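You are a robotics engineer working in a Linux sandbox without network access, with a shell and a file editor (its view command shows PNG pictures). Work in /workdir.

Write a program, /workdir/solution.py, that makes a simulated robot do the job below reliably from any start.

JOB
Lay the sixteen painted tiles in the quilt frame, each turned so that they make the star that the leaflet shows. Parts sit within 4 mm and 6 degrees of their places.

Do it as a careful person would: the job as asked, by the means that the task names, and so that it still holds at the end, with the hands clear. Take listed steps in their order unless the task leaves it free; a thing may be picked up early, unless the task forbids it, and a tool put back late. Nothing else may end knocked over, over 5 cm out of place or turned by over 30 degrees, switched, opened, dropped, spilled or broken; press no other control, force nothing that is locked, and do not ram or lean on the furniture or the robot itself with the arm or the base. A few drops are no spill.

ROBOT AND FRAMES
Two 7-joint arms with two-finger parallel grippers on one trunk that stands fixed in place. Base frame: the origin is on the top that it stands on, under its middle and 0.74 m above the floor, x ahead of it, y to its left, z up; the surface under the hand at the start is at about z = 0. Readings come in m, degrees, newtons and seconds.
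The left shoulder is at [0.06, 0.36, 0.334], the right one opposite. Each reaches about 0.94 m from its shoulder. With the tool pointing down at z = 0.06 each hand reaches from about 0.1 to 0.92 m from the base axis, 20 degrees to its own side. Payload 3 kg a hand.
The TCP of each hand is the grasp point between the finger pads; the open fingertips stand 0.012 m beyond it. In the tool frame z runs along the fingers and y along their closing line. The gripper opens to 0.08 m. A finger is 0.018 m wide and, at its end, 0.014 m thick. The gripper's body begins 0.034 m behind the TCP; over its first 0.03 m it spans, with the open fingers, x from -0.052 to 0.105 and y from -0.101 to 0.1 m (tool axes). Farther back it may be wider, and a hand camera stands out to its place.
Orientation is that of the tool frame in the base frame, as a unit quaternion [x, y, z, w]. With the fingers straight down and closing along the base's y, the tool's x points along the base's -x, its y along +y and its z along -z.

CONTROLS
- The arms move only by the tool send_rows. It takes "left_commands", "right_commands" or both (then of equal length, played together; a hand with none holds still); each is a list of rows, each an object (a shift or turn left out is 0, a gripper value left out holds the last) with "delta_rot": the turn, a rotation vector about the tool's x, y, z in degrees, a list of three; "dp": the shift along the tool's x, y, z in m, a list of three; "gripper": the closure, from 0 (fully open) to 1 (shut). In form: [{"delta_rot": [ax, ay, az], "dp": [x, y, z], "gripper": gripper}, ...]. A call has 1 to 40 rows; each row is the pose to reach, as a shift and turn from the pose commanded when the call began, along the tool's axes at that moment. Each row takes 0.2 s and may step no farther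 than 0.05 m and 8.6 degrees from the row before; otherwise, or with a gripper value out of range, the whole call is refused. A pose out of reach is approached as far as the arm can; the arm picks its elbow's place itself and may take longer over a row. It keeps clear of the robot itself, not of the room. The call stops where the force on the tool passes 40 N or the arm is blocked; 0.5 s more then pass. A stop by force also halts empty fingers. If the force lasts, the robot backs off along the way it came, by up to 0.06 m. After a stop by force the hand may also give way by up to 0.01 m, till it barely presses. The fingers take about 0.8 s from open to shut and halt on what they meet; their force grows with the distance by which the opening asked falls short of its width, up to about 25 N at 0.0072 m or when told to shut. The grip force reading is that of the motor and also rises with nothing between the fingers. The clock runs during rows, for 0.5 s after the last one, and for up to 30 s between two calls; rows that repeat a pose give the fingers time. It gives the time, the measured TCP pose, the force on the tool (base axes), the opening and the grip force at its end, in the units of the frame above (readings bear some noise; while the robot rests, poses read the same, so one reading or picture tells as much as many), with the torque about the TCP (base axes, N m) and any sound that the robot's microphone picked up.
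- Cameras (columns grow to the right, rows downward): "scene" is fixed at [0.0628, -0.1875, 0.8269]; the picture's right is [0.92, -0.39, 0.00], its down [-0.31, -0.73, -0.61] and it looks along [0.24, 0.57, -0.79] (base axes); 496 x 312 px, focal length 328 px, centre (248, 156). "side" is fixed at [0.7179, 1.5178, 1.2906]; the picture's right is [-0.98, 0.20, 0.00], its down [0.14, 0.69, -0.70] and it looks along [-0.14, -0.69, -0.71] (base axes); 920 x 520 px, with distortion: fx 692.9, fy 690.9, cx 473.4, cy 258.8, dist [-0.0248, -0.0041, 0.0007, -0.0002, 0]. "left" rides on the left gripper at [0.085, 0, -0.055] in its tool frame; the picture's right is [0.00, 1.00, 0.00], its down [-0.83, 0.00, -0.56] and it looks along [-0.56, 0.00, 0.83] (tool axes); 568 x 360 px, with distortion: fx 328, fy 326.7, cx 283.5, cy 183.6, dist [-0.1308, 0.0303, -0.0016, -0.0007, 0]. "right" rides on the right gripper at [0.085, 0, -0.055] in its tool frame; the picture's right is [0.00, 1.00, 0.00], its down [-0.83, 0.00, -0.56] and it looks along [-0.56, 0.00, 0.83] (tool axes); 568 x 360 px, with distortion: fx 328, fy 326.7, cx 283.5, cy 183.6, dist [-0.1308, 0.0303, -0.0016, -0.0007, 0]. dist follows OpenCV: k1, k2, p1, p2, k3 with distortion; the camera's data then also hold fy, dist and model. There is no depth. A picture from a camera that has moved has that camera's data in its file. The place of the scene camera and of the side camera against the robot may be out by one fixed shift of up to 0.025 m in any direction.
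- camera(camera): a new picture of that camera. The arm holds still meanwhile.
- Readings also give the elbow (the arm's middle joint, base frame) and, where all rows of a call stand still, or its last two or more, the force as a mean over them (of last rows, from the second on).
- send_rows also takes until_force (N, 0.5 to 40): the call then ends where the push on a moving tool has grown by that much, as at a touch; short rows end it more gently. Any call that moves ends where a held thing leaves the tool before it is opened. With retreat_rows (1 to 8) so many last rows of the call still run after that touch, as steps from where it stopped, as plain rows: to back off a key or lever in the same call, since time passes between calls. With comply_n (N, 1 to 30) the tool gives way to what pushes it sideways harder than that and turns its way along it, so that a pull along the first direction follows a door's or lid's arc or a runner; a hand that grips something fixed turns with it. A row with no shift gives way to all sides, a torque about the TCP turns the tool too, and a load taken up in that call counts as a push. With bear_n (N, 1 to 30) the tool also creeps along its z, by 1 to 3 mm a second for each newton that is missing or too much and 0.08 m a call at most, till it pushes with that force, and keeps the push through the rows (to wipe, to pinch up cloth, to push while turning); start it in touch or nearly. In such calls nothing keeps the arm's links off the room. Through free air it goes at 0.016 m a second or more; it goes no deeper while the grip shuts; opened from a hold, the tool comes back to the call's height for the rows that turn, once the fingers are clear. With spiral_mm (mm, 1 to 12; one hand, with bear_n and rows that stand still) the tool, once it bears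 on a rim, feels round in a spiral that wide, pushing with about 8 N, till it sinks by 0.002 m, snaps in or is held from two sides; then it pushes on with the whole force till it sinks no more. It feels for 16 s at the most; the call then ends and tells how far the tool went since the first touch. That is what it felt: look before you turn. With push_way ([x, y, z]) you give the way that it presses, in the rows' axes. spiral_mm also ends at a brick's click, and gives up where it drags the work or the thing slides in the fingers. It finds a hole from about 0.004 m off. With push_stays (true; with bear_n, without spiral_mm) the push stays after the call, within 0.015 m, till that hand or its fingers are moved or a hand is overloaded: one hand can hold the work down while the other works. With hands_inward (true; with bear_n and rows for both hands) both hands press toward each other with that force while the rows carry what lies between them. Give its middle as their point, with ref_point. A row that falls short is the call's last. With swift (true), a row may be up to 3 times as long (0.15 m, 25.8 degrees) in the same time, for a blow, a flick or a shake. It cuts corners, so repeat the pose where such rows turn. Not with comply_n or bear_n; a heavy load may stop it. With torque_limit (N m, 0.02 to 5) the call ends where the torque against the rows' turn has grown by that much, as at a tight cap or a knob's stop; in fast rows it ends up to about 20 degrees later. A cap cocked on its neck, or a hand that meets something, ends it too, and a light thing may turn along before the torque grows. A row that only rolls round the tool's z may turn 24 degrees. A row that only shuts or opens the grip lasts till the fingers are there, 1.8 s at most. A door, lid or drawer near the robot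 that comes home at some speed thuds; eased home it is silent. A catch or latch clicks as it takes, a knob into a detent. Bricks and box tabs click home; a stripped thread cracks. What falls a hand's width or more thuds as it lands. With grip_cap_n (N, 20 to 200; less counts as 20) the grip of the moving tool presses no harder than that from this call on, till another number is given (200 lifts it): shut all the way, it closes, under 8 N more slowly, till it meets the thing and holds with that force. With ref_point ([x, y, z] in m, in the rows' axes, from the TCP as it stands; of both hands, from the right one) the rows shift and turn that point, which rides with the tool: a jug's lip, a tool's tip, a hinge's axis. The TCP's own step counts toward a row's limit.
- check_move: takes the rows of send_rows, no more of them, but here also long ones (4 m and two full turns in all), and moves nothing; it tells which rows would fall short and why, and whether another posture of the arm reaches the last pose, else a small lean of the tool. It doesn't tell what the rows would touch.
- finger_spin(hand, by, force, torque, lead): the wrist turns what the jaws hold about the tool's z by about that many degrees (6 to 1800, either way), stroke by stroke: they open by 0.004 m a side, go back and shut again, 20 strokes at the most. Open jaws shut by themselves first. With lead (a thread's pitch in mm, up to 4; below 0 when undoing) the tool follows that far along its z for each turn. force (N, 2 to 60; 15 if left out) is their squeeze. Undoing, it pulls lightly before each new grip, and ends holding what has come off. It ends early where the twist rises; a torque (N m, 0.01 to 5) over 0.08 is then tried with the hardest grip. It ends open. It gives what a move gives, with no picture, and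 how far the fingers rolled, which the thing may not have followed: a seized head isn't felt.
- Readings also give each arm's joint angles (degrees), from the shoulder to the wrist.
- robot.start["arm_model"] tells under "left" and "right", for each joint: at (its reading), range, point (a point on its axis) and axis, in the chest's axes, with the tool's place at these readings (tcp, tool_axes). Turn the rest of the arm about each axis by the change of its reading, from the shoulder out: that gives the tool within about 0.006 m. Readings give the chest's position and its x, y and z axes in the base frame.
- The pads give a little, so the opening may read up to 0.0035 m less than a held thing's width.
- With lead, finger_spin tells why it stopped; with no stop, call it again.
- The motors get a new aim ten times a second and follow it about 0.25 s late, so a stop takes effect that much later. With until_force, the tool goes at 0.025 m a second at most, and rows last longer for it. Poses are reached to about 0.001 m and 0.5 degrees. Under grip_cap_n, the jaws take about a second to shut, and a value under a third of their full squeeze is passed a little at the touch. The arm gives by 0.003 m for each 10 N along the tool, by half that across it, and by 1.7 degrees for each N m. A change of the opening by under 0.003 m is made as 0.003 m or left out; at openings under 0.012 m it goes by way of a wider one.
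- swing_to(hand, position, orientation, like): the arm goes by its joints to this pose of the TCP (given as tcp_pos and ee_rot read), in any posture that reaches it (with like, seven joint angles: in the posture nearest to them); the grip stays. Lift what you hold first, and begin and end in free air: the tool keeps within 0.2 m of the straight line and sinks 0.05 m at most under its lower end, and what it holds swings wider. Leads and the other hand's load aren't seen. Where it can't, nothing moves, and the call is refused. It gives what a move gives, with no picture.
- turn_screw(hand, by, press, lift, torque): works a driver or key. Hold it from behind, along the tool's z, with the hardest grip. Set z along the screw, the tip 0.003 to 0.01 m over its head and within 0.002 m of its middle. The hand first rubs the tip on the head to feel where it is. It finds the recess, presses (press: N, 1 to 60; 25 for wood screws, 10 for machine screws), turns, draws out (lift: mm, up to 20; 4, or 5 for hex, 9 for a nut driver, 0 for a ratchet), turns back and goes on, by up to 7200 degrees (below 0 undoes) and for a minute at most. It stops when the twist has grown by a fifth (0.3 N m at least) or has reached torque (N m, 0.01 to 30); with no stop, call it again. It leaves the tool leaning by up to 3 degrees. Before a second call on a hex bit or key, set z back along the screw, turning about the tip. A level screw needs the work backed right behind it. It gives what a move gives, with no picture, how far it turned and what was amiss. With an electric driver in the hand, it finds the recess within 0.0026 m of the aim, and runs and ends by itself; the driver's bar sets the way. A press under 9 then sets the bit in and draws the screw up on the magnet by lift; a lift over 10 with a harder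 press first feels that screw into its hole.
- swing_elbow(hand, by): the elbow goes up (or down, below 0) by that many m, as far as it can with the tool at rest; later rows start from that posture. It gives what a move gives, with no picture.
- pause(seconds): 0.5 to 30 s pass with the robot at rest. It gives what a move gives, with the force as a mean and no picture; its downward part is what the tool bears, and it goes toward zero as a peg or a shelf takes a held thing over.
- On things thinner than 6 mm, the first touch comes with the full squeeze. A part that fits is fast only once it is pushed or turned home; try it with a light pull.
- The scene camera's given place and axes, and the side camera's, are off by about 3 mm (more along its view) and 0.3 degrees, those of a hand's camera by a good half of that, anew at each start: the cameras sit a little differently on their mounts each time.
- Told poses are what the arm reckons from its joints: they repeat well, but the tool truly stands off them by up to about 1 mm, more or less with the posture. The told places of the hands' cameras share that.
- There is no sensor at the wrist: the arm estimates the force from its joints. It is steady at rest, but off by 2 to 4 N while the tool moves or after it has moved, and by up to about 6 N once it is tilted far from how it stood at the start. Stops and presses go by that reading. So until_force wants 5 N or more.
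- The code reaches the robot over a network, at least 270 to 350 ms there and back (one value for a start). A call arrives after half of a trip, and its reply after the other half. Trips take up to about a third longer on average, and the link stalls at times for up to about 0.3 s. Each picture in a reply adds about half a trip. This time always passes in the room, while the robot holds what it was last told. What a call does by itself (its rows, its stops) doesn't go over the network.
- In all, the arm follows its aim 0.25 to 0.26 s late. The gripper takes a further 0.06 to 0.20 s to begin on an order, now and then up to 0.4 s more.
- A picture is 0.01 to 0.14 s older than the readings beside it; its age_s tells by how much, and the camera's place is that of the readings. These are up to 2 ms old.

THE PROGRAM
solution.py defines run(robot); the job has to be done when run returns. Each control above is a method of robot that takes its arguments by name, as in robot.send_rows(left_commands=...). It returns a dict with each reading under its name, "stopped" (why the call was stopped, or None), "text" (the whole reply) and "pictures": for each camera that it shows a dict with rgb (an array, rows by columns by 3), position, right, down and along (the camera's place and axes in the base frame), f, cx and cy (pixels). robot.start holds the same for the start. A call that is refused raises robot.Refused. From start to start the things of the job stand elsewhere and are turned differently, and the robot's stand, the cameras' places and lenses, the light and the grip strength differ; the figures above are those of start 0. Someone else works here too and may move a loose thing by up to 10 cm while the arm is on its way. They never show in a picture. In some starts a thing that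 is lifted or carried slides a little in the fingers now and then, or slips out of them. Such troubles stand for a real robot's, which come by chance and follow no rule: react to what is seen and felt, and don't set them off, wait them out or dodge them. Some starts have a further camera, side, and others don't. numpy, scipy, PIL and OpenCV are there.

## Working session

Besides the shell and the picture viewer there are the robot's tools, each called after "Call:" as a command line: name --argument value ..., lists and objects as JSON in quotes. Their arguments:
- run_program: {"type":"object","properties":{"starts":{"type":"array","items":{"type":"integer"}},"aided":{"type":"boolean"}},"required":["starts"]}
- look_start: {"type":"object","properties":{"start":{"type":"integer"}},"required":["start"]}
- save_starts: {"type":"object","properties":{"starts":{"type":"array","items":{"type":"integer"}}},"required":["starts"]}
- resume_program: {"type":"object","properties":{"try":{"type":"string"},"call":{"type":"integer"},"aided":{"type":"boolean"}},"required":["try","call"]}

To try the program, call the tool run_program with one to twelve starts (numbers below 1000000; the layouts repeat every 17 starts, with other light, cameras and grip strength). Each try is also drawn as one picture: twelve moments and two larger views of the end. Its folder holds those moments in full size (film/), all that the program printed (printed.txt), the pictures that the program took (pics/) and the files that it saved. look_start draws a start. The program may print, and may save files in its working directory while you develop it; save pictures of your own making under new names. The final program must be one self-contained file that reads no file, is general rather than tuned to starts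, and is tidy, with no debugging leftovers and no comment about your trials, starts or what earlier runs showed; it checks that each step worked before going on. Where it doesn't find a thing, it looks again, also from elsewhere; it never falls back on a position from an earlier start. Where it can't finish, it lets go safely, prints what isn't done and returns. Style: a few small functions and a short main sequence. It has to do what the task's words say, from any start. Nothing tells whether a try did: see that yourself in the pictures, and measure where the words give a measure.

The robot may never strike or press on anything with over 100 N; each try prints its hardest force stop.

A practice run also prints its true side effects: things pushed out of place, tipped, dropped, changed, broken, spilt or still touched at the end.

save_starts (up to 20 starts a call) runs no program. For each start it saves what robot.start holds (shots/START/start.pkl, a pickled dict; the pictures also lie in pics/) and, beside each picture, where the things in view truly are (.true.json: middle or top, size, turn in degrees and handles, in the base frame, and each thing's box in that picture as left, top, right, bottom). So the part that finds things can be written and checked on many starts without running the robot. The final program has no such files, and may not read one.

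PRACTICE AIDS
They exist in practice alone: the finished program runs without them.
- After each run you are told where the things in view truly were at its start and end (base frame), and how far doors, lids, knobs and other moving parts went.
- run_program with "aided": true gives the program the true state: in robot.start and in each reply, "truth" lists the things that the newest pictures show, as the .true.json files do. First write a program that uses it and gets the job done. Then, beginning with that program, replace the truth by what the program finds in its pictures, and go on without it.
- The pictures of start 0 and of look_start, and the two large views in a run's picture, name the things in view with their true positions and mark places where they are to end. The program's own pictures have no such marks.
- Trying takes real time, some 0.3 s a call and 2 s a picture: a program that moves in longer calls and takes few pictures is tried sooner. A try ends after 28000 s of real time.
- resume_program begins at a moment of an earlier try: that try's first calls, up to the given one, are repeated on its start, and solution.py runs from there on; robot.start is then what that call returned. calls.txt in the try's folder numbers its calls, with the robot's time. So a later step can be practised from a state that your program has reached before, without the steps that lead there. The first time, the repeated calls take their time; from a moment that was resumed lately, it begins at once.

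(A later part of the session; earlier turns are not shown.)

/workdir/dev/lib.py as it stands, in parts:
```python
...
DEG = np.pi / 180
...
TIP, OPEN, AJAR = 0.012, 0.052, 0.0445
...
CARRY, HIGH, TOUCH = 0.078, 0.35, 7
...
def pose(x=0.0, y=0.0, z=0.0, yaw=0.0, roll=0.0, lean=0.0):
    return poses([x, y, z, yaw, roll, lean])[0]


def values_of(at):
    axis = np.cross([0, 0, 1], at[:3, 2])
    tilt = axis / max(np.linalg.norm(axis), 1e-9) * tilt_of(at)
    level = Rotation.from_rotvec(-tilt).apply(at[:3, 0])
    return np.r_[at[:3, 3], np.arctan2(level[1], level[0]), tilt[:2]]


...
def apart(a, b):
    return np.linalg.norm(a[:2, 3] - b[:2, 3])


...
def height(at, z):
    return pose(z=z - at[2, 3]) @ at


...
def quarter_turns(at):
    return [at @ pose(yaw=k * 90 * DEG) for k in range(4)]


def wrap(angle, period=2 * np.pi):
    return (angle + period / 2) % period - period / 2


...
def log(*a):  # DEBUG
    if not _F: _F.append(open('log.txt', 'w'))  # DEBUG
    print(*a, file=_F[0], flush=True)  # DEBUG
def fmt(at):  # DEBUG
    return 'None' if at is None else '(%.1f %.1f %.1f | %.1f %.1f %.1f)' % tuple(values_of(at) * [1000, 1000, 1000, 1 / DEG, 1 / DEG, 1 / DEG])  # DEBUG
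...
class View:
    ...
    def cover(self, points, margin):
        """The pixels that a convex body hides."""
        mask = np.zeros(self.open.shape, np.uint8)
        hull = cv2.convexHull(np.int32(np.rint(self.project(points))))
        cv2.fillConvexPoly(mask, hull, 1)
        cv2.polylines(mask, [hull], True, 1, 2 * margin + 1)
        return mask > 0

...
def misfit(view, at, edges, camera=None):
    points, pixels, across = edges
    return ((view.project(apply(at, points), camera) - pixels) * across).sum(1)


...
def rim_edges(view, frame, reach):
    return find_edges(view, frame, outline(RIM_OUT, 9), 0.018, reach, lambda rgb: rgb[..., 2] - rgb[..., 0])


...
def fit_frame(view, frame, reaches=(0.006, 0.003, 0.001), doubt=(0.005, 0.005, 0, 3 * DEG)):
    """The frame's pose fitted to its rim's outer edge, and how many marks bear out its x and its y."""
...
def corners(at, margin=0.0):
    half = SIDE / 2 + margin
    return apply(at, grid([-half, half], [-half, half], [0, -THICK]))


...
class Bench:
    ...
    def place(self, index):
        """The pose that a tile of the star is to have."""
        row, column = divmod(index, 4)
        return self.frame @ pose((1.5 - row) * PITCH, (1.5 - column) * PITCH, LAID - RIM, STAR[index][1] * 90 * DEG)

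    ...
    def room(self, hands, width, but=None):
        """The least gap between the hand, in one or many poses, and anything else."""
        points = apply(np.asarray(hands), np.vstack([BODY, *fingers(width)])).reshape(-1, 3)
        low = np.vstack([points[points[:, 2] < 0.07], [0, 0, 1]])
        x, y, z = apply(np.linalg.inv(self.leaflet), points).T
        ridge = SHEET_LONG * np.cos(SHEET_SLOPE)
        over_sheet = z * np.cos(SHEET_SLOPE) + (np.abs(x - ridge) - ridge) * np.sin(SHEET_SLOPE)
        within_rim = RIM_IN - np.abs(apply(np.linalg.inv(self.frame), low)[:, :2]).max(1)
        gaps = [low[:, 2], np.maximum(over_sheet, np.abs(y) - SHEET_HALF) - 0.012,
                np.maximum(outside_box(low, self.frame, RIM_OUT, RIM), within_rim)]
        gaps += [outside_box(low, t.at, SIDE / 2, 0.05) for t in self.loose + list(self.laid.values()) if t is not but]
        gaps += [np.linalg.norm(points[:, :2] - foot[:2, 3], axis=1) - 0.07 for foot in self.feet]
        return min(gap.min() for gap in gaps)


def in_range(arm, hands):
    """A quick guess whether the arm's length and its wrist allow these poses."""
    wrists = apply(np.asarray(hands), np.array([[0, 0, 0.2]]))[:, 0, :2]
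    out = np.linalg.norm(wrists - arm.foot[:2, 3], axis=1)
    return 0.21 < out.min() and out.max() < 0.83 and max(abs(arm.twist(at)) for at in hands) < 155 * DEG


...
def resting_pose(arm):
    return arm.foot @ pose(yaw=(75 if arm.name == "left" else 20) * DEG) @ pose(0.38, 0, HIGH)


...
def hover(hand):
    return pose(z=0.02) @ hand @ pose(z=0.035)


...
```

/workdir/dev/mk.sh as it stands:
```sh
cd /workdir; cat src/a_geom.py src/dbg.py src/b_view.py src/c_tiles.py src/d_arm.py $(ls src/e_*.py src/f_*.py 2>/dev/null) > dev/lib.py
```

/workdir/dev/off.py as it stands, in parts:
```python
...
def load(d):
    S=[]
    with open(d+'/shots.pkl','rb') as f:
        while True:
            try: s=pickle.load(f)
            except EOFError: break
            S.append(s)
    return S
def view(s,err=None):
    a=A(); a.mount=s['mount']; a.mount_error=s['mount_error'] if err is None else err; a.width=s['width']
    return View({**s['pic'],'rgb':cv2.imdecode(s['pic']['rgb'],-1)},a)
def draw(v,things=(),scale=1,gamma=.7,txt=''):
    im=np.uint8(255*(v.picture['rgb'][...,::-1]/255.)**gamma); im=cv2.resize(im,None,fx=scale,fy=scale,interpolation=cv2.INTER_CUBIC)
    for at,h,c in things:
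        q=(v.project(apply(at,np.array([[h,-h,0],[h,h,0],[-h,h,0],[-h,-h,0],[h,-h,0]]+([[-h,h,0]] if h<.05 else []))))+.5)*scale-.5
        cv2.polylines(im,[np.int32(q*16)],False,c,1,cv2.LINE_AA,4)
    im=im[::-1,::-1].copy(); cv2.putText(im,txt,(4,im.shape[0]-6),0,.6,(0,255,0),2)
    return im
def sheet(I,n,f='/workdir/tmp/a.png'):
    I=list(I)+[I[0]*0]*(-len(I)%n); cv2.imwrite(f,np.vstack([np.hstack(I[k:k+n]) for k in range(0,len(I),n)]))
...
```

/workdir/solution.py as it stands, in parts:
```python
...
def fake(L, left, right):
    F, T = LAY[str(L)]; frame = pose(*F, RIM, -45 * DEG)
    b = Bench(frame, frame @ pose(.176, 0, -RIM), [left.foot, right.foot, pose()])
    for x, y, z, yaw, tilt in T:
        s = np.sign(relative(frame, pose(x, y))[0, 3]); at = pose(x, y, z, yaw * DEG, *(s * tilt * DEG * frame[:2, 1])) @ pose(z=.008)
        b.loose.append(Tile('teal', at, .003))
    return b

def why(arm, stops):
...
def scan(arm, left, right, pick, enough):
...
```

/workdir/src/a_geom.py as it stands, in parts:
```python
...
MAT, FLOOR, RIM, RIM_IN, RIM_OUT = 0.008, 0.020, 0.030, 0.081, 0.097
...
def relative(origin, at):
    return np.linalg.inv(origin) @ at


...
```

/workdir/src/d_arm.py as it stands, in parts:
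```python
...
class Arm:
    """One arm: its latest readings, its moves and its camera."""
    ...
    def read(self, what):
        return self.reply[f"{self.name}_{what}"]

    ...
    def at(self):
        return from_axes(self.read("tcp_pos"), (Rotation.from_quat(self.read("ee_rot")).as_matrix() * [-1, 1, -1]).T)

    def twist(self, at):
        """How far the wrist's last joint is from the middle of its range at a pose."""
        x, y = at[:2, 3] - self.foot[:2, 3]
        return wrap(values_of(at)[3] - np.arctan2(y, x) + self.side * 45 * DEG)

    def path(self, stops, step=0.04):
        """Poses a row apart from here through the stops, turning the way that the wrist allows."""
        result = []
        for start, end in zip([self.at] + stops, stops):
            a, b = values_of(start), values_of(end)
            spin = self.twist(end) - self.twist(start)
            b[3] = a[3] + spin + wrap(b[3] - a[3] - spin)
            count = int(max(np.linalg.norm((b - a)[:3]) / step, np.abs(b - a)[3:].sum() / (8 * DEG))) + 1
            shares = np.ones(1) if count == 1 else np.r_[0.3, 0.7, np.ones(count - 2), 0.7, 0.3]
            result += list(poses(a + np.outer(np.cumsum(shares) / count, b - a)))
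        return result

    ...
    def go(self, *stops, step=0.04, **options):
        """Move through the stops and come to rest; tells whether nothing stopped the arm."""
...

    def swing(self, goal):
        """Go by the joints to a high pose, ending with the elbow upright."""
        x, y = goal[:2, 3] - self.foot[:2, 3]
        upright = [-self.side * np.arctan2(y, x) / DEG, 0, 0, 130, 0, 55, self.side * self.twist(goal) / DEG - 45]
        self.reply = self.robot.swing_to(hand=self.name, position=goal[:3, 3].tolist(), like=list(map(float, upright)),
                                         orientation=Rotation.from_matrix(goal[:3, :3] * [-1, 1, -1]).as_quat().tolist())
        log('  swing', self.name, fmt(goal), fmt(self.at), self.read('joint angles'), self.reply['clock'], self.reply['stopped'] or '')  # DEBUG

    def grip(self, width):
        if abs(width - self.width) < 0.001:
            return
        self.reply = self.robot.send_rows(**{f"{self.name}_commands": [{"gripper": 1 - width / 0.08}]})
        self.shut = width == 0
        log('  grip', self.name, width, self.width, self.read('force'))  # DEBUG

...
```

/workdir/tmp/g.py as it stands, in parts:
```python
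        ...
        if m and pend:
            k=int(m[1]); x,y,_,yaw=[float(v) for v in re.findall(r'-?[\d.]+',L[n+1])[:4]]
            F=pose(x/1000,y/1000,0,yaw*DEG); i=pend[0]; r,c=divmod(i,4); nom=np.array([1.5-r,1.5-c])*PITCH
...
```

```bash
cd /workdir; for s in 0 2 3; do grep -h 'MODE\|swing' runs/009_start$s/log.txt | cut -c1-200; awk '$1=="T" && ($7<2 || $8>4)' runs/009_start$s/log.txt | cut -c1-200; done;  grep -h 'MODE\|swing\|^C' runs/009_start12/log.txt | cut -c1-200; awk '$1=="T" && $7>0' runs/009_start12/log.txt | sort -k5,5 | sed -E 's/ -?[0-9]+\/-?[0-9]+:[^O ][^ ]*//g' | cut -c1-100 | head -32;  awk '$1=="T" && $7==0 {printf "%s %s %s %s; ",$3,$4,$5,$8}' runs/009_start12/log.txt
```

```text
MODE 0 0.639
  swing left (189.3 843.0 350.0 | 75.0 0.0 0.0) (190.2 842.5 349.5 | 74.8 -0.2 0.0) [-73.7, -8.8, -1.1, 126.0, -0.2, 63.0, 0.0] 11.0 
  swing right (300.0 80.0 350.0 | 90.0 0.0 0.0) (300.5 79.6 349.7 | 89.8 -0.1 -0.1) [59.4, -8.6, 1.9, 125.8, 0.1, 62.9, -28.7] 13.7 
T r 0 0.28,0.38 r0.22 t0 1 10 130/0:oth 39/0:oth -140/0:oth 130/12:oth 130/-12:OK 39/12:oth 39/-12:oth -140/12:oth -140/-12:oth 130/22:oth
T r 1 0.25,0.39 r0.19 t0 0 9 110/0:oth -159/0:oth 20/0:oth 110/-12:body 110/12:oth -159/-12:oth 20/12:oth -159/-22:oth 20/22:oth
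T r 2 0.24,0.38 r0.18 t0 0 9 -172/0:oth 98/0:oth -172/-12:oth 98/-12:body 98/12:oth 7/12:oth 7/22:oth 7/32:the arm is s 7/40:the arm is s
T r 3 0.06,0.19 r0.17 t0 1 1 88/0:OK
T r 5 0.28,0.39 r0.22 t0 1 16 149/0:oth 59/0:oth 149/12:oth 59/12:oth 59/-12:oth* -120/0:oth 149/22:oth 59/-22:oth -120/12:oth* -120/-12:oth -30/0:oth -120/22:oth -30/12:oth -30/-12:oth -30/22:OK -30/
T r 6 0.27,0.33 r0.21 t14 2 12 145/0:oth 54/0:oth 144/-12:oth 144/-22:OK -125/0:oth 54/0:oth 53/12:oth 52/22:oth 55/-12:oth 54/12:oth -125/0:oth 144/-32:OK
T r 7 0.24,0.54 r0.26 t0 0 0 
T r 7 0.18,0.42 r0.13 t0 0 0 
T r 9 0.27,0.32 r0.21 t15 1 16 113/0:oth 113/-12:oth -157/0:oth 22/0:oth 114/-22:OK -158/-12:oth -159/-22:oth 21/12:oth -156/0:oth 23/0:oth -157/-12:oth* 22/12:oth 20/22:oth 18/32:oth 22/22:oth 17/40:
T r 10 0.26,0.39 r0.21 t0 0 6 121/0:oth 30/0:oth -149/0:oth 121/12:oth 30/12:oth -149/-12:oth
T r 11 0.24,0.43 r0.19 t0 0 3 132/0:oth 42/0:oth -138/0:oth
T r 11 0.16,0.27 r0.14 t0 0 2 107/-12:body 106/-22:body
T r 12 0.26,0.40 r0.20 t0 1 10 140/0:oth 51/0:oth -129/0:oth 140/12:oth 140/-12:oth 51/12:oth 51/-12:oth 140/-22:OK -129/12:oth -129/-12:oth
T r 14 0.20,0.26 r0.18 t16 1 2 141/-12:oth 141/-22:OK
T r 14 0.29,0.38 r0.23 t0 0 8 92/0:oth -177/0:oth 92/12:oth -177/12:oth 2/0:oth 2/12:oth 2/-12:oth 2/22:the arm is s
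T r 15 0.28,0.34 r0.22 t11 2 11 91/0:oth -179/0:oth 91/-12:oth 90/12:oth -179/-12:oth 0/0:oth 92/-22:OK 90/0:oth -178/0:oth 0/12:oth 90/-12:OK
MODE 1 0.75
  swing left (449.0 748.9 350.0 | 45.0 0.0 0.0) (449.1 748.8 350.1 | 44.9 -0.1 -0.0) [-40.5, -0.3, -4.5, 116.2, 0.1, 64.2, -0.2] 10.8 
  swing right (300.0 80.0 350.0 | 90.0 0.0 0.0) (299.8 80.7 349.9 | 90.1 0.0 -0.3) [60.2, -8.7, 1.3, 125.9, -0.1, 62.7, -28.5] 12.8 
T r 0 0.28,0.38 r0.22 t0 2 7 130/0:oth 39/0:oth -140/0:oth 130/12:oth 130/-12:OK 39/12:oth 39/-12:OK
T r 1 0.25,0.39 r0.19 t0 0 9 110/0:oth -159/0:oth 20/0:oth 110/-12:body 110/12:oth -159/-12:oth 20/12:oth -159/-22:the arm is s 20/22:the arm is s
T r 2 0.24,0.38 r0.18 t0 0 9 -172/0:oth 98/0:oth -172/-12:oth 98/-12:body 98/12:oth 7/12:oth 7/22:oth 7/32:the arm is s 7/40:the arm is s
T r 3 0.06,0.19 r0.17 t0 1 1 88/0:OK
T r 5 0.11,0.16 r0.21 t15 2 6 93/0:oth 95/-12:OK -178/-22:oth 93/0:oth -175/0:body 93/-12:OK
T r 5 0.28,0.39 r0.22 t0 2 8 149/0:oth 59/0:oth 149/12:oth 59/12:oth 59/-12:OK -120/0:oth 149/22:oth 59/-22:OK
T r 6 0.27,0.33 r0.21 t14 2 12 145/0:oth 54/0:oth 144/-12:oth 144/-22:OK -125/0:oth 54/0:oth 53/12:oth 52/22:oth 55/-12:oth* 54/12:oth -125/0:oth 144/-32:OK
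T r 7 0.24,0.54 r0.26 t0 0 0 
T r 7 0.18,0.42 r0.13 t0 0 0 
T r 9 0.27,0.32 r0.21 t15 2 5 113/0:oth 113/-12:OK -157/0:oth 22/0:oth 114/-22:OK
T r 10 0.26,0.39 r0.21 t0 0 6 121/0:oth 30/0:oth -149/0:oth 121/12:oth 30/12:oth -149/-12:oth
T r 11 0.24,0.43 r0.19 t0 0 3 132/0:oth 42/0:oth -138/0:oth
T r 11 0.16,0.27 r0.14 t0 1 2 107/-12:body 106/-22:OK
T r 12 0.26,0.40 r0.20 t0 1 10 140/0:oth 51/0:oth -129/0:oth 140/12:oth 140/-12:oth 51/12:oth 51/-12:oth 140/-22:OK -129/12:oth -129/-12:oth
T r 13 0.25,0.31 r0.19 t11 2 15 151/-12:oth 60/12:oth 151/-22:OK 61/0:oth 61/12:oth -119/-12:oth 59/22:oth 58/32:oth 60/22:oth -118/0:oth -28/12:oth -118/-12:oth -120/-22:oth 60/32:oth -28/22:OK
T r 14 0.20,0.26 r0.18 t16 1 2 141/-12:oth 141/-22:OK
T r 14 0.29,0.38 r0.23 t0 1 8 92/0:oth -177/0:oth 92/12:oth -177/12:oth 2/0:oth 2/12:OK 2/-12:oth 2/22:the arm is s
T r 15 0.28,0.34 r0.22 t11 2 7 91/0:oth -179/0:oth 91/-12:OK 90/12:oth -179/-12:oth 0/0:oth 92/-22:OK
MODE 2 0.597
  swing left (-165.0 749.7 350.0 | 120.0 0.0 0.0) (-165.1 749.9 349.7 | 119.7 -0.2 -0.1) [-122.4, -17.5, 2.3, 134.8, 0.8, 62.9, -0.9] 10.8 
  swing right (300.0 80.0 350.0 | 90.0 0.0 0.0) (300.3 79.2 350.1 | 89.8 0.2 0.2) [58.7, -8.8, 2.4, 126.0, 0.7, 62.8, -29.1] 13.5 
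T r 1 0.25,0.39 r0.19 t0 1 9 110/0:oth -159/0:OK 20/0:body 110/-12:body 110/12:oth -159/-12:oth 20/12:oth -159/-22:the arm is s 20/22:the arm is s
T r 2 0.24,0.38 r0.18 t0 2 7 -172/0:oth 98/0:oth -172/-12:OK 98/-12:body 98/12:oth 7/12:oth 7/22:OK
T r 3 0.06,0.19 r0.17 t0 1 1 88/0:OK
T r 7 0.24,0.54 r0.26 t0 0 0 
T r 7 0.18,0.42 r0.13 t0 0 0 
T r 9 0.27,0.32 r0.21 t15 2 5 113/0:oth 113/-12:OK -157/0:oth 22/0:oth 114/-22:OK
T r 11 0.24,0.43 r0.19 t0 0 3 132/0:oth 42/0:oth -138/0:oth
T r 11 0.16,0.27 r0.14 t0 1 2 107/-12:body 106/-22:OK
T r 12 0.26,0.40 r0.20 t0 2 8 140/0:oth 51/0:oth -129/0:oth* 140/12:oth 140/-12:OK 51/12:oth 51/-12:oth 140/-22:OK
T r 15 0.28,0.34 r0.22 t11 2 5 91/0:oth* -179/0:oth* 91/-12:OK 90/12:oth -179/-12:OK
MODE 3 0.387
  swing left (460.0 359.9 350.0 | -45.0 0.0 0.0) (459.9 360.1 349.7 | -44.9 -0.1 -0.1) [0.5, -26.8, -0.6, 143.1, -0.1, 63.6, -44.9] 9.0 
C 3 10 ['-135:OK', '-45:OK', '44:OK', '134:OK']
C 3 11 ['44:OK', '134:OK', '-135:OK', '-45:OK']
C 3 14 ['-135:OK', '-45:OK', '44:OK', '134:OK']
C 3 15 ['-45:OK', '44:OK', '135:j4*', '-135:OK']
C 7 10 ['-135:OK', '-45:OK', '44:OK', '134:OK']
C 7 11 ['44:OK', '134:j4*', '-135:OK', '-45:OK']
C 7 14 ['-135:OK', '-45:OK', '44:OK', '134:OK']
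C 7 15 ['-45:OK', '44:OK', '135:OK', '-135:OK']
C 11 10 ['-135:OK', '-45:OK', '44:OK', '134:OK']
C 11 11 ['44:OK', '134:j4*', '-135:OK', '-45:OK']
C 11 14 ['-135:OK', '-45:OK', '44:OK', '134:body*']
C 11 15 ['-45:j4*', '44:j4*', '135:body*', '-135:j4*']
T l 0 0.11,0.21 r0.16 t0 1 2 -78/32:OK
T l 11 0.13,0.20 r0.17 t0 2 4 -57/32:OK -57/40:OK
T l 4 0.16,0.22 r0.17 t10 2 7 -80/40:OK -82/40:OK
T l 12 0.17,0.22 r0.18 t19 1 3 -48/40:OK
T l 14 0.20,0.26 r0.18 t16 1 2 -38/40:OK
T l 15 0.14,0.20 r0.18 t10 1 4 -17/40:OK
T l 2 0.22,0.27 r0.18 t15 1 4 -48/40:OK
T l 2 0.24,0.38 r0.18 t0 2 3 7/22:OK 7/32:OK
T l 3 0.18,0.24 r0.18 t15 1 6 -60/40:OK
T l 9 0.15,0.21 r0.18 t14 1 3 -53/40:OK
T l 9 0.22,0.27 r0.18 t19 1 4 -56/40:OK
T l 1 0.25,0.39 r0.19 t0 2 6 20/22:OK 20/32:OK
T l 10 0.20,0.23 r0.19 t0 2 5 -80/22:OK 9/22:OK
T l 11 0.24,0.43 r0.19 t0 2 6 42/22:OK 42/32:OK
T l 13 0.25,0.31 r0.19 t11 2 7 -28/32:OK 60/32:OK
T l 14 0.11,0.18 r0.19 t13 2 4 -50/32:OK -50/40:OK
T l 5 0.22,0.25 r0.19 t0 2 6 -53/22:OK -53/32:OK
T l 10 0.12,0.18 r0.20 t15 1 4 -27/40:OK
T l 12 0.26,0.40 r0.20 t0 2 5 -39/22:OK 50/22:OK
T l 6 0.24,0.27 r0.20 t0 2 6 -45/22:OK -45/32:OK
T l 1 0.13,0.17 r0.21 t0 2 5 -67/22:OK -67/32:OK
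T l 1 0.21,0.22 r0.21 t0 2 6 -42/12:OK -42/22:OK
T l 10 0.26,0.39 r0.21 t0 2 6 30/22:OK -59/32:OK
T l 16 0.20,0.20 r0.21 t0 2 5 -100/22:OK -100/32:OK
T l 6 0.27,0.33 r0.21 t14 2 8 -35/32:OK 51/32:OK
T l 9 0.27,0.32 r0.21 t15 2 8 20/22:OK 18/32:OK
T l 0 0.28,0.38 r0.22 t0 2 6 39/12:OK -140/-12:OK
T l 15 0.28,0.34 r0.22 t11 2 9 0/22:OK -1/32:OK
T l 5 0.28,0.39 r0.22 t0 2 5 -30/12:OK -120/-12:OK
T l 0 0.18,0.16 r0.23 t0 2 7 -29/12:OK 150/-12:OK
T l 14 0.29,0.38 r0.23 t0 2 6 2/12:OK 2/22:OK
T l 7 0.21,0.19 r0.23 t0 2 7 -44/12:OK -44/22:OK
3 0.11,0.08 r0.28 3; 3 0.06,0.19 r0.17 0; 4 0.09,0.17 r0.19 0; 5 0.11,0.16 r0.21 4; 6 0.10,0.15 r0.21 0; 7 0.18,0.42 r0.13 1; 7 0.18,0.27 r0.15 2; 8 0.19,0.28 r0.16 2; 11 0.16,0.27 r0.14 0; 13 0.11,0.14 r0.22 9; 13 0.15,0.21 r0.17 4; 16 0.04,0.16 r0.20 0; 
```

```bash
cd /workdir; python3 - <<'E'
p='/workdir/src/d_arm.py'; s=open(p).read()
a=s.index('    def swing'); b=s.index("        self.reply = self.robot.swing_to")
s=s[:a]+'''    def swing(self, goal, facing=None):
        """Go by the joints to a high pose, ending with the elbow upright and the shoulder facing it or another pose."""
        hand, shoulder = (-self.side * self.bearing(at) / DEG for at in (goal, goal if facing is None else facing))
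        upright = [shoulder, 0, hand - shoulder, 120, 0, 60, self.side * self.twist(goal) / DEG - 45]
'''+s[b:]
a=s.index('    def twist'); b=s.index("    def path")
s=s[:a]+'''    def bearing(self, at):
        return np.arctan2(*(at - self.foot)[1::-1, 3])

    def twist(self, at):
        """How far the wrist's last joint is from the middle of its range at a pose."""
        return wrap(values_of(at)[3] - self.bearing(at) + self.side * 45 * DEG)

'''+s[b:]
open(p,'w').write(s)
p='/workdir/src/e_bench.py'; s=open(p).read()
s=s.replace("axis=1) - 0.07 for foot","axis=1) - 0.05 for foot")
open(p,'w').write(s)
s=open('solution.py').read(); open('tmp/scan.py','w').write(s[s.index('LAY = '):s.rindex('def run')])
E
sh dev/mk.sh; (cat dev/lib.py tmp/scan.py; cat <<'E'

def drags(arm, left, right, L, near):
    b = fake(L, left, right); t = min(b.loose, key=lambda t: apart(t.at, pose(*near))); res = []; n = 0
    for lean, yaw in product((0, 15, -15, 28, -28, 40), range(-180, 180, 30)):
        hand = pose(*t.at[:3, 3], yaw * DEG) @ pose(lean=lean * DEG) @ pose(-.009 * np.sign(lean), 0, TIP)
        if in_range(arm, [hand]) and b.room(pose(z=.002) @ hand, 0) > 0:
            n += 1
            if why(arm, [hover(hand), pose(z=.015) @ hand, hand]) == 'OK': res.append((yaw, lean))
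    log('D', arm.name, L, near, n, res)

def run(robot):
    left, right = Arm(robot, "left"), Arm(robot, "right")
    for arm in (left, right): arm.go(height(arm.at, HIGH))
    right.go(resting_pose(right)); b = fake(11, left, right)
    left.swing(left.foot @ pose(.40, 0, HIGH, -45 * DEG)); left.grip(0)
    for L, near in ((7, (.18, .42)), (11, (.16, .27))): drags(left, left, right, L, near)
    left.grip(OPEN)
    scan(left, left, right, lambda r: r < .165, 2)
    left.go(height(b.frame, .12) @ pose(.03, .08))
    def cells(arm, via=()):
        return ['%d:%s' % (values_of(h)[3] / DEG, why(arm, list(via) + [height(h, CARRY), height(h, .046), height(h, CARRY)])) for h in quarter_turns(b.place(15))]
    for a in (-135, -90, -45, 0, 45): log('VIA', a, cells(left, [pose(*b.place(15)[:2, 3], CARRY, a * DEG) @ pose(.15, yaw=(-45 - a) * DEG)]))
    for by in (-.01, -.02, -.03, .1, -.03):
        left.reply = robot.swing_elbow(hand='left', by=by); log('ELBOW', by, left.read('joint angles'), left.read('elbow'), left.reply['clock'], cells(left))
    left.go(height(left.at, HIGH))
    park = left.foot @ pose(yaw=60 * DEG) @ pose(.55, 0, HIGH)
    for k, az in enumerate((15, -40)):
        left.swing(park, left.foot @ pose(yaw=az * DEG) @ pose(1))
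        if not k: right.swing(pose(.30, .08, HIGH, 90 * DEG))
        right.grip(0); drags(right, left, right, 7, (.18, .42)); right.grip(OPEN)
        log('RC', cells(right))
        scan(right, left, right, lambda r: r < .22, 2)
E
) > solution.py
```

```text
(no output)
```

Call:
run_program --starts '[11]' --aided true

```text
start 11: the program ran to its end; ended at 212 s after 475 calls; force stops 0; side effects: none; picture: runs/010_start11/film.png
truly, at the start (base frame, m): quilt tile middle [0.544, 0.325, 0.016], turned 135.0 degrees; quilt tile middle [0.239, 0.435, 0.008], turned -138.0 degrees; quilt tile middle [0.14, -0.048, 0.015], turned 75.0 degrees; quilt tile middle [0.144, 0.05, 0.016], turned 159.0 degrees; quilt tile middle [0.497, 0.387, 0.016], turned 96.0 degrees; quilt tile middle [0.283, 0.093, 0.016], turned -137.0 degrees; quilt tile middle [0.513, 0.584, 0.016], turned 158.0 degrees; quilt tile middle [0.658, 0.35, 0.016], turned 91.0 degrees; quilt tile middle [0.129, 0.204, 0.016], turned -147.0 degrees; quilt tile middle [0.68, 0.432, 0.016], turned -67.0 degrees; quilt tile middle [0.235, -0.016, 0.016], turned -80.0 degrees; quilt tile middle [0.374, 0.478, 0.016], turned -116.0 degrees; quilt tile middle [0.52, 0.224, 0.016], turned 135.0 degrees; quilt tile middle [0.57, 0.504, 0.016], turned 68.0 degrees; quilt tile middle [0.478, 0.481, 0.016], turned 162.0 degrees; quilt tile middle [0.161, 0.267, 0.016], turned 107.0 degrees
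truly, at the end (base frame, m): quilt tile middle [0.544, 0.325, 0.016], turned 135.0 degrees; quilt tile middle [0.239, 0.435, 0.008], turned -138.0 degrees; quilt tile middle [0.14, -0.048, 0.015], turned 75.0 degrees; quilt tile middle [0.144, 0.05, 0.016], turned 159.0 degrees; quilt tile middle [0.497, 0.387, 0.016], turned 96.0 degrees; quilt tile middle [0.283, 0.093, 0.016], turned -137.0 degrees; quilt tile middle [0.513, 0.584, 0.016], turned 158.0 degrees; quilt tile middle [0.658, 0.35, 0.016], turned 91.0 degrees; quilt tile middle [0.129, 0.204, 0.016], turned -147.0 degrees; quilt tile middle [0.68, 0.432, 0.016], turned -67.0 degrees; quilt tile middle [0.235, -0.016, 0.016], turned -80.0 degrees; quilt tile middle [0.374, 0.478, 0.016], turned -116.0 degrees; quilt tile middle [0.52, 0.224, 0.016], turned 135.0 degrees; quilt tile middle [0.57, 0.504, 0.016], turned 68.0 degrees; quilt tile middle [0.478, 0.481, 0.016], turned 162.0 degrees; quilt tile middle [0.161, 0.267, 0.016], turned 107.0 degrees
```

```bash
cd /workdir; awk '($1=="T" && ($7<2 || $2=="l" || $5<"r0.16")) || $1=="D" || $1=="VIA" || $1=="ELBOW" || $1=="RC" || $1=="swing"' runs/010_start11/log.txt | cut -c1-230
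```

```text
  swing left (459.9 360.0 350.0 | -45.0 0.0 0.0) (459.4 359.5 349.7 | -45.0 0.0 0.1) [0.3, -26.9, -0.2, 143.2, -0.1, 63.7, -44.8] 8.8 
D left 7 (0.18, 0.42) 7 []
D left 11 (0.16, 0.27) 7 []
T l 0 0.11,0.21 r0.16 t0 1 2 -78/22:j24* -78/32:OK
T l 7 0.18,0.42 r0.13 t0 0 4 -29/32:body 60/32:body -29/40:body 60/40:body*
T l 7 0.18,0.27 r0.15 t0 0 5 -53/22:j24* 36/32:body -53/32:body* 36/40:body 126/-22:j47*
T l 8 0.19,0.28 r0.16 t0 1 4 -41/22:body* -41/32:OK 139/-22:j47* 48/40:body
T l 11 0.16,0.27 r0.14 t0 0 3 16/32:body -73/32:body 16/40:body
VIA -135 ['-45:j4*', '44:j4*', '135:j4*', '-135:j4*']
VIA -90 ['-45:j4*', '44:j4*', '135:j47*', '-135:j4*']
VIA -45 ['-45:j4*', '44:j4*', '135:j47*', '-135:j4*']
VIA 0 ['-45:j4*', '44:j4*', '135:j47*', '-135:j4*']
VIA 45 ['-45:j4*', '44:j4*', '135:j47*', '-135:j4*']
ELBOW -0.01 [-76.9, 8.9, 81.1, 156.6, -22.3, 24.6, -19.9] [0.153, 0.4008, 0.6439] 36.2 ['-45:j4*', '44:j4*', '135:j47*', '-135:j4*']
ELBOW -0.02 [-83.9, 20.5, 84.4, 154.6, -43.2, 30.6, -5.5] [0.154, 0.4689, 0.627] 39.0 ['-45:j4*', '44:j4*', '135:j47*', '-135:j4*']
ELBOW -0.03 [-85.3, 31.6, 84.4, 152.8, -56.6, 38.6, 3.5] [0.156, 0.525, 0.5989] 41.7 ['-45:j4*', '44:j4*', '135:j47*', '-135:j4*']
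ELBOW 0.1 [-82.6, 11.0, 85.9, 156.3, -26.3, 25.2, -17.3] [0.15, 0.4152, 0.643] 44.6 ['-45:j4*', '44:j4*', '135:j47*', '-135:j4*']
ELBOW -0.03 [-84.6, 25.8, 84.3, 153.7, -50.3, 34.2, -0.7] [0.1551, 0.497, 0.615] 47.6 ['-45:j4*', '44:j4*', '135:j47*', '-135:j4*']
  swing left (334.9 836.3 350.0 | 60.0 0.0 0.0) (334.7 836.6 349.9 | 59.8 0.1 0.2) [-50.3, -0.4, -9.7, 116.3, -0.3, 64.0, -0.1] 57.6 
  swing right (300.0 80.0 350.0 | 90.0 0.0 0.0) (300.2 79.2 349.8 | 90.1 0.2 0.1) [59.4, -8.8, 1.8, 126.1, 0.5, 62.6, -29.2] 60.4 
D right 7 (0.18, 0.42) 8 []
RC ['-45:OK', '44:OK', '135:OK', '-135:OK']
T r 0 0.11,0.21 r0.16 t0 1 16 101/0:oth -168/0:body 101/-12:OK 12/0:body 101/12:oth -168/12:body -168/-12:body -168/22:body -168/-22:body 12/12:body 12/-12:body -168/32:body 12/22:body 12/-22:body -168/40:body -78/0:oth
T r 1 0.25,0.39 r0.19 t0 0 11 110/0:oth -159/0:oth 20/0:oth 110/-12:body 110/12:oth -159/12:oth -159/-12:oth 20/12:oth -159/-22:the arm is s 20/-12:oth 20/22:the arm is s
T r 2 0.24,0.38 r0.18 t0 0 12 98/0:oth -172/0:oth 98/12:oth 7/0:oth -172/12:oth -172/-12:oth 98/-12:body 7/12:oth -172/22:oth 7/22:oth 7/32:the arm is s 7/40:the arm is s
T r 7 0.18,0.42 r0.13 t0 0 1 -119/0:oth
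T r 7 0.18,0.27 r0.15 t0 2 3 126/0:oth 126/-12:OK 126/-22:OK
T r 10 0.26,0.39 r0.21 t0 0 8 121/0:oth 30/0:oth -149/0:oth 121/12:oth 30/12:oth 30/-12:oth -149/12:oth -149/-12:oth
T r 11 0.24,0.43 r0.19 t0 0 5 132/0:oth 42/0:oth -138/0:oth 42/-12:oth -138/12:oth
T r 11 0.16,0.27 r0.14 t0 1 6 106/0:oth 107/-12:body 106/-22:OK 16/22:body 16/32:body 16/40:body
T r 12 0.26,0.40 r0.20 t0 1 13 140/0:oth 51/0:oth -129/0:oth 140/12:oth 140/-12:oth 51/12:oth 51/-12:oth 140/22:oth 140/-22:OK 50/-22:oth -129/12:oth -129/-12:oth -129/22:oth
T r 13 0.25,0.31 r0.19 t11 1 16 152/0:oth 62/0:oth 151/-12:oth -118/0:oth 63/-12:oth 60/12:oth 151/-22:OK 61/0:oth 62/-12:oth 61/12:oth -119/-12:oth -28/0:oth -116/12:oth 59/22:oth 58/32:oth -118/0:oth
T r 14 0.20,0.26 r0.18 t16 1 16 141/-12:oth 141/-22:OK 51/0:oth -128/0:oth 52/-12:oth 51/12:oth -128/-12:oth -127/12:oth 50/22:oth 47/32:oth -129/-22:oth 49/31:oth -126/22:body -126/31:body 49/39:oth -125/39:body
  swing left (334.9 836.3 350.0 | 60.0 0.0 0.0) (334.8 836.4 350.4 | 60.0 -0.0 -0.2) [35.1, 3.5, -96.3, 116.2, 4.0, 64.3, -2.9] 155.2 
D right 7 (0.18, 0.42) 8 []
RC ['-45:OK', '44:OK', '135:OK', '-135:OK']
T r 3 0.06,0.19 r0.17 t0 1 16 179/0:body 88/0:oth 179/12:body 179/-12:body 88/12:oth 88/-12:OK 179/22:body -91/0:body -1/0:body 88/22:oth 179/32:body -91/12:body -1/12:body -1/-12:body 179/40:body -1/22:body
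T r 7 0.18,0.42 r0.13 t0 0 1 -119/0:oth
T r 7 0.18,0.27 r0.15 t0 2 3 126/0:body 126/-12:OK 126/-22:OK
T r 11 0.24,0.43 r0.19 t0 0 5 132/0:oth 42/0:oth -138/0:oth 42/-12:body -138/12:oth
T r 11 0.16,0.27 r0.14 t0 1 6 106/0:body 107/-12:body 106/-22:OK 16/22:body 16/32:body 16/40:body
```

```bash
cd /workdir
grep -h ' frame (' runs/007_start0/log.txt | awk '{printf "%s,%s,%s ",$2,$3,$6}'; echo; grep -h ' frame (' runs/007_start3/log.txt | awk '{printf "%s,%s,%s ",$2,$3,$6}'; cat > tmp/f.py <<'E'
import sys; sys.path.insert(0,'dev')
from off import *
import re
I=[]
for d,sel in (('runs/007_start0',(3,5)),('runs/007_start3',(1,2,5,7))):
    S=load(d); L=open(d+'/log.txt').read().split('\n')
    for n,l in enumerate(L):
        if l.startswith('PLACE'): i=int(l.split()[1])
        if l.startswith(' frame ('): x,y,_,yaw=[float(v) for v in re.findall(r'-?[\d.]+',l)[:4]]; F=pose(x/1000,y/1000,RIM,yaw*DEG)
        m=re.match(r'  look (\d+) line_up',l)
        if m and i in sel:
            v=view(S[int(m[1])]); v.open &= ~v.cover(corners(v.hand @ pose(z=-.0065)), 4)
            f,su=fit_frame(v,F,(0.003, 0.001), (0.001, 0.001, 0.0004, 0.2 * DEG)); e=rim_edges(v,f,.001)
            im=draw(v,[(f,RIM_OUT,(0,255,0))][:0],1,.55)[::-1,::-1].copy()
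            for q,r in zip(e[1],misfit(v,f,e)): cv2.circle(im,tuple(np.int32(q+.5)),2,(255,0,255) if abs(r)<1 else (0,255,255),-1)
            im=im[::-1,::-1].copy(); cv2.putText(im,d[-1]+' '+str(i)+fmt(relative(F,f)),(4,350),0,.5,(0,255,0),1); I.append(im)
sheet(I,3)
E
python3 tmp/f.py
```

```text
(439.7,337.0,-45.0 (439.8,336.8,-45.0 (439.8,336.3,-45.0 (439.7,337.3,-45.0 (439.7,337.3,-44.9 (439.7,337.3,-44.9 (439.6,337.6,-45.0 (439.9,337.4,-44.9 (439.8,337.6,-44.9 (439.5,337.3,-45.0 (439.9,337.4,-44.9 (440.0,337.4,-44.9 (439.8,337.6,-44.9 (439.9,337.5,-44.9 (440.1,337.7,-44.9 (440.0,337.4,-45.0 (439.9,337.7,-44.9 (439.9,337.4,-44.9 (439.9,337.5,-44.9 (439.8,337.6,-44.9 (440.1,337.5,-44.9 (440.0,337.5,-44.9 (439.8,337.5,-44.9 (440.2,334.3,-45.0 (440.1,334.4,-45.0 (440.0,334.6,-44.9 (440.1,334.4,-44.9 (440.1,334.7,-45.0 (440.2,334.5,-45.0 (440.0,335.0,-45.0 (440.1,337.4,-44.9 (440.1,337.4,-44.9 (440.1,337.3,-44.9 (440.1,337.3,-44.9 (440.2,337.5,-44.8 (440.0,337.5,-44.9 
(405.2,229.1,-44.9 (405.8,229.3,-44.8 (404.9,229.4,-44.8 (405.0,229.4,-44.8 (404.8,229.7,-44.8 (404.9,229.6,-44.8 (404.5,229.9,-44.8 (405.0,229.4,-44.7 (404.5,229.4,-44.8 (404.7,229.5,-44.6 (404.7,229.6,-44.7 (404.7,229.5,-44.7 (404.0,229.9,-44.9 (404.1,230.1,-44.6 (404.6,229.7,-44.7 (404.6,229.3,-44.7 (404.7,229.7,-44.8 (404.8,229.3,-44.7 (403.8,230.2,-44.7 (405.5,229.2,-44.9 (405.1,229.4,-44.8 (404.9,229.6,-44.7 (404.7,229.5,-44.8 (404.6,229.9,-44.7 (405.0,229.4,-44.7 (404.3,229.5,-44.7 (404.6,229.3,-44.7 (404.5,229.5,-44.6 (403.4,230.3,-44.8 (404.5,229.2,-44.7 (403.7,230.5,-44.7 (404.0,229.9,-44.6 (404.1,229.8,-44.7 (404.4,229.5,-44.6 (403.3,230.4,-44.7 (404.0,229.9,-44.9 (403.9,230.3,-44.7 (403.6,230.3,-44.7 
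```

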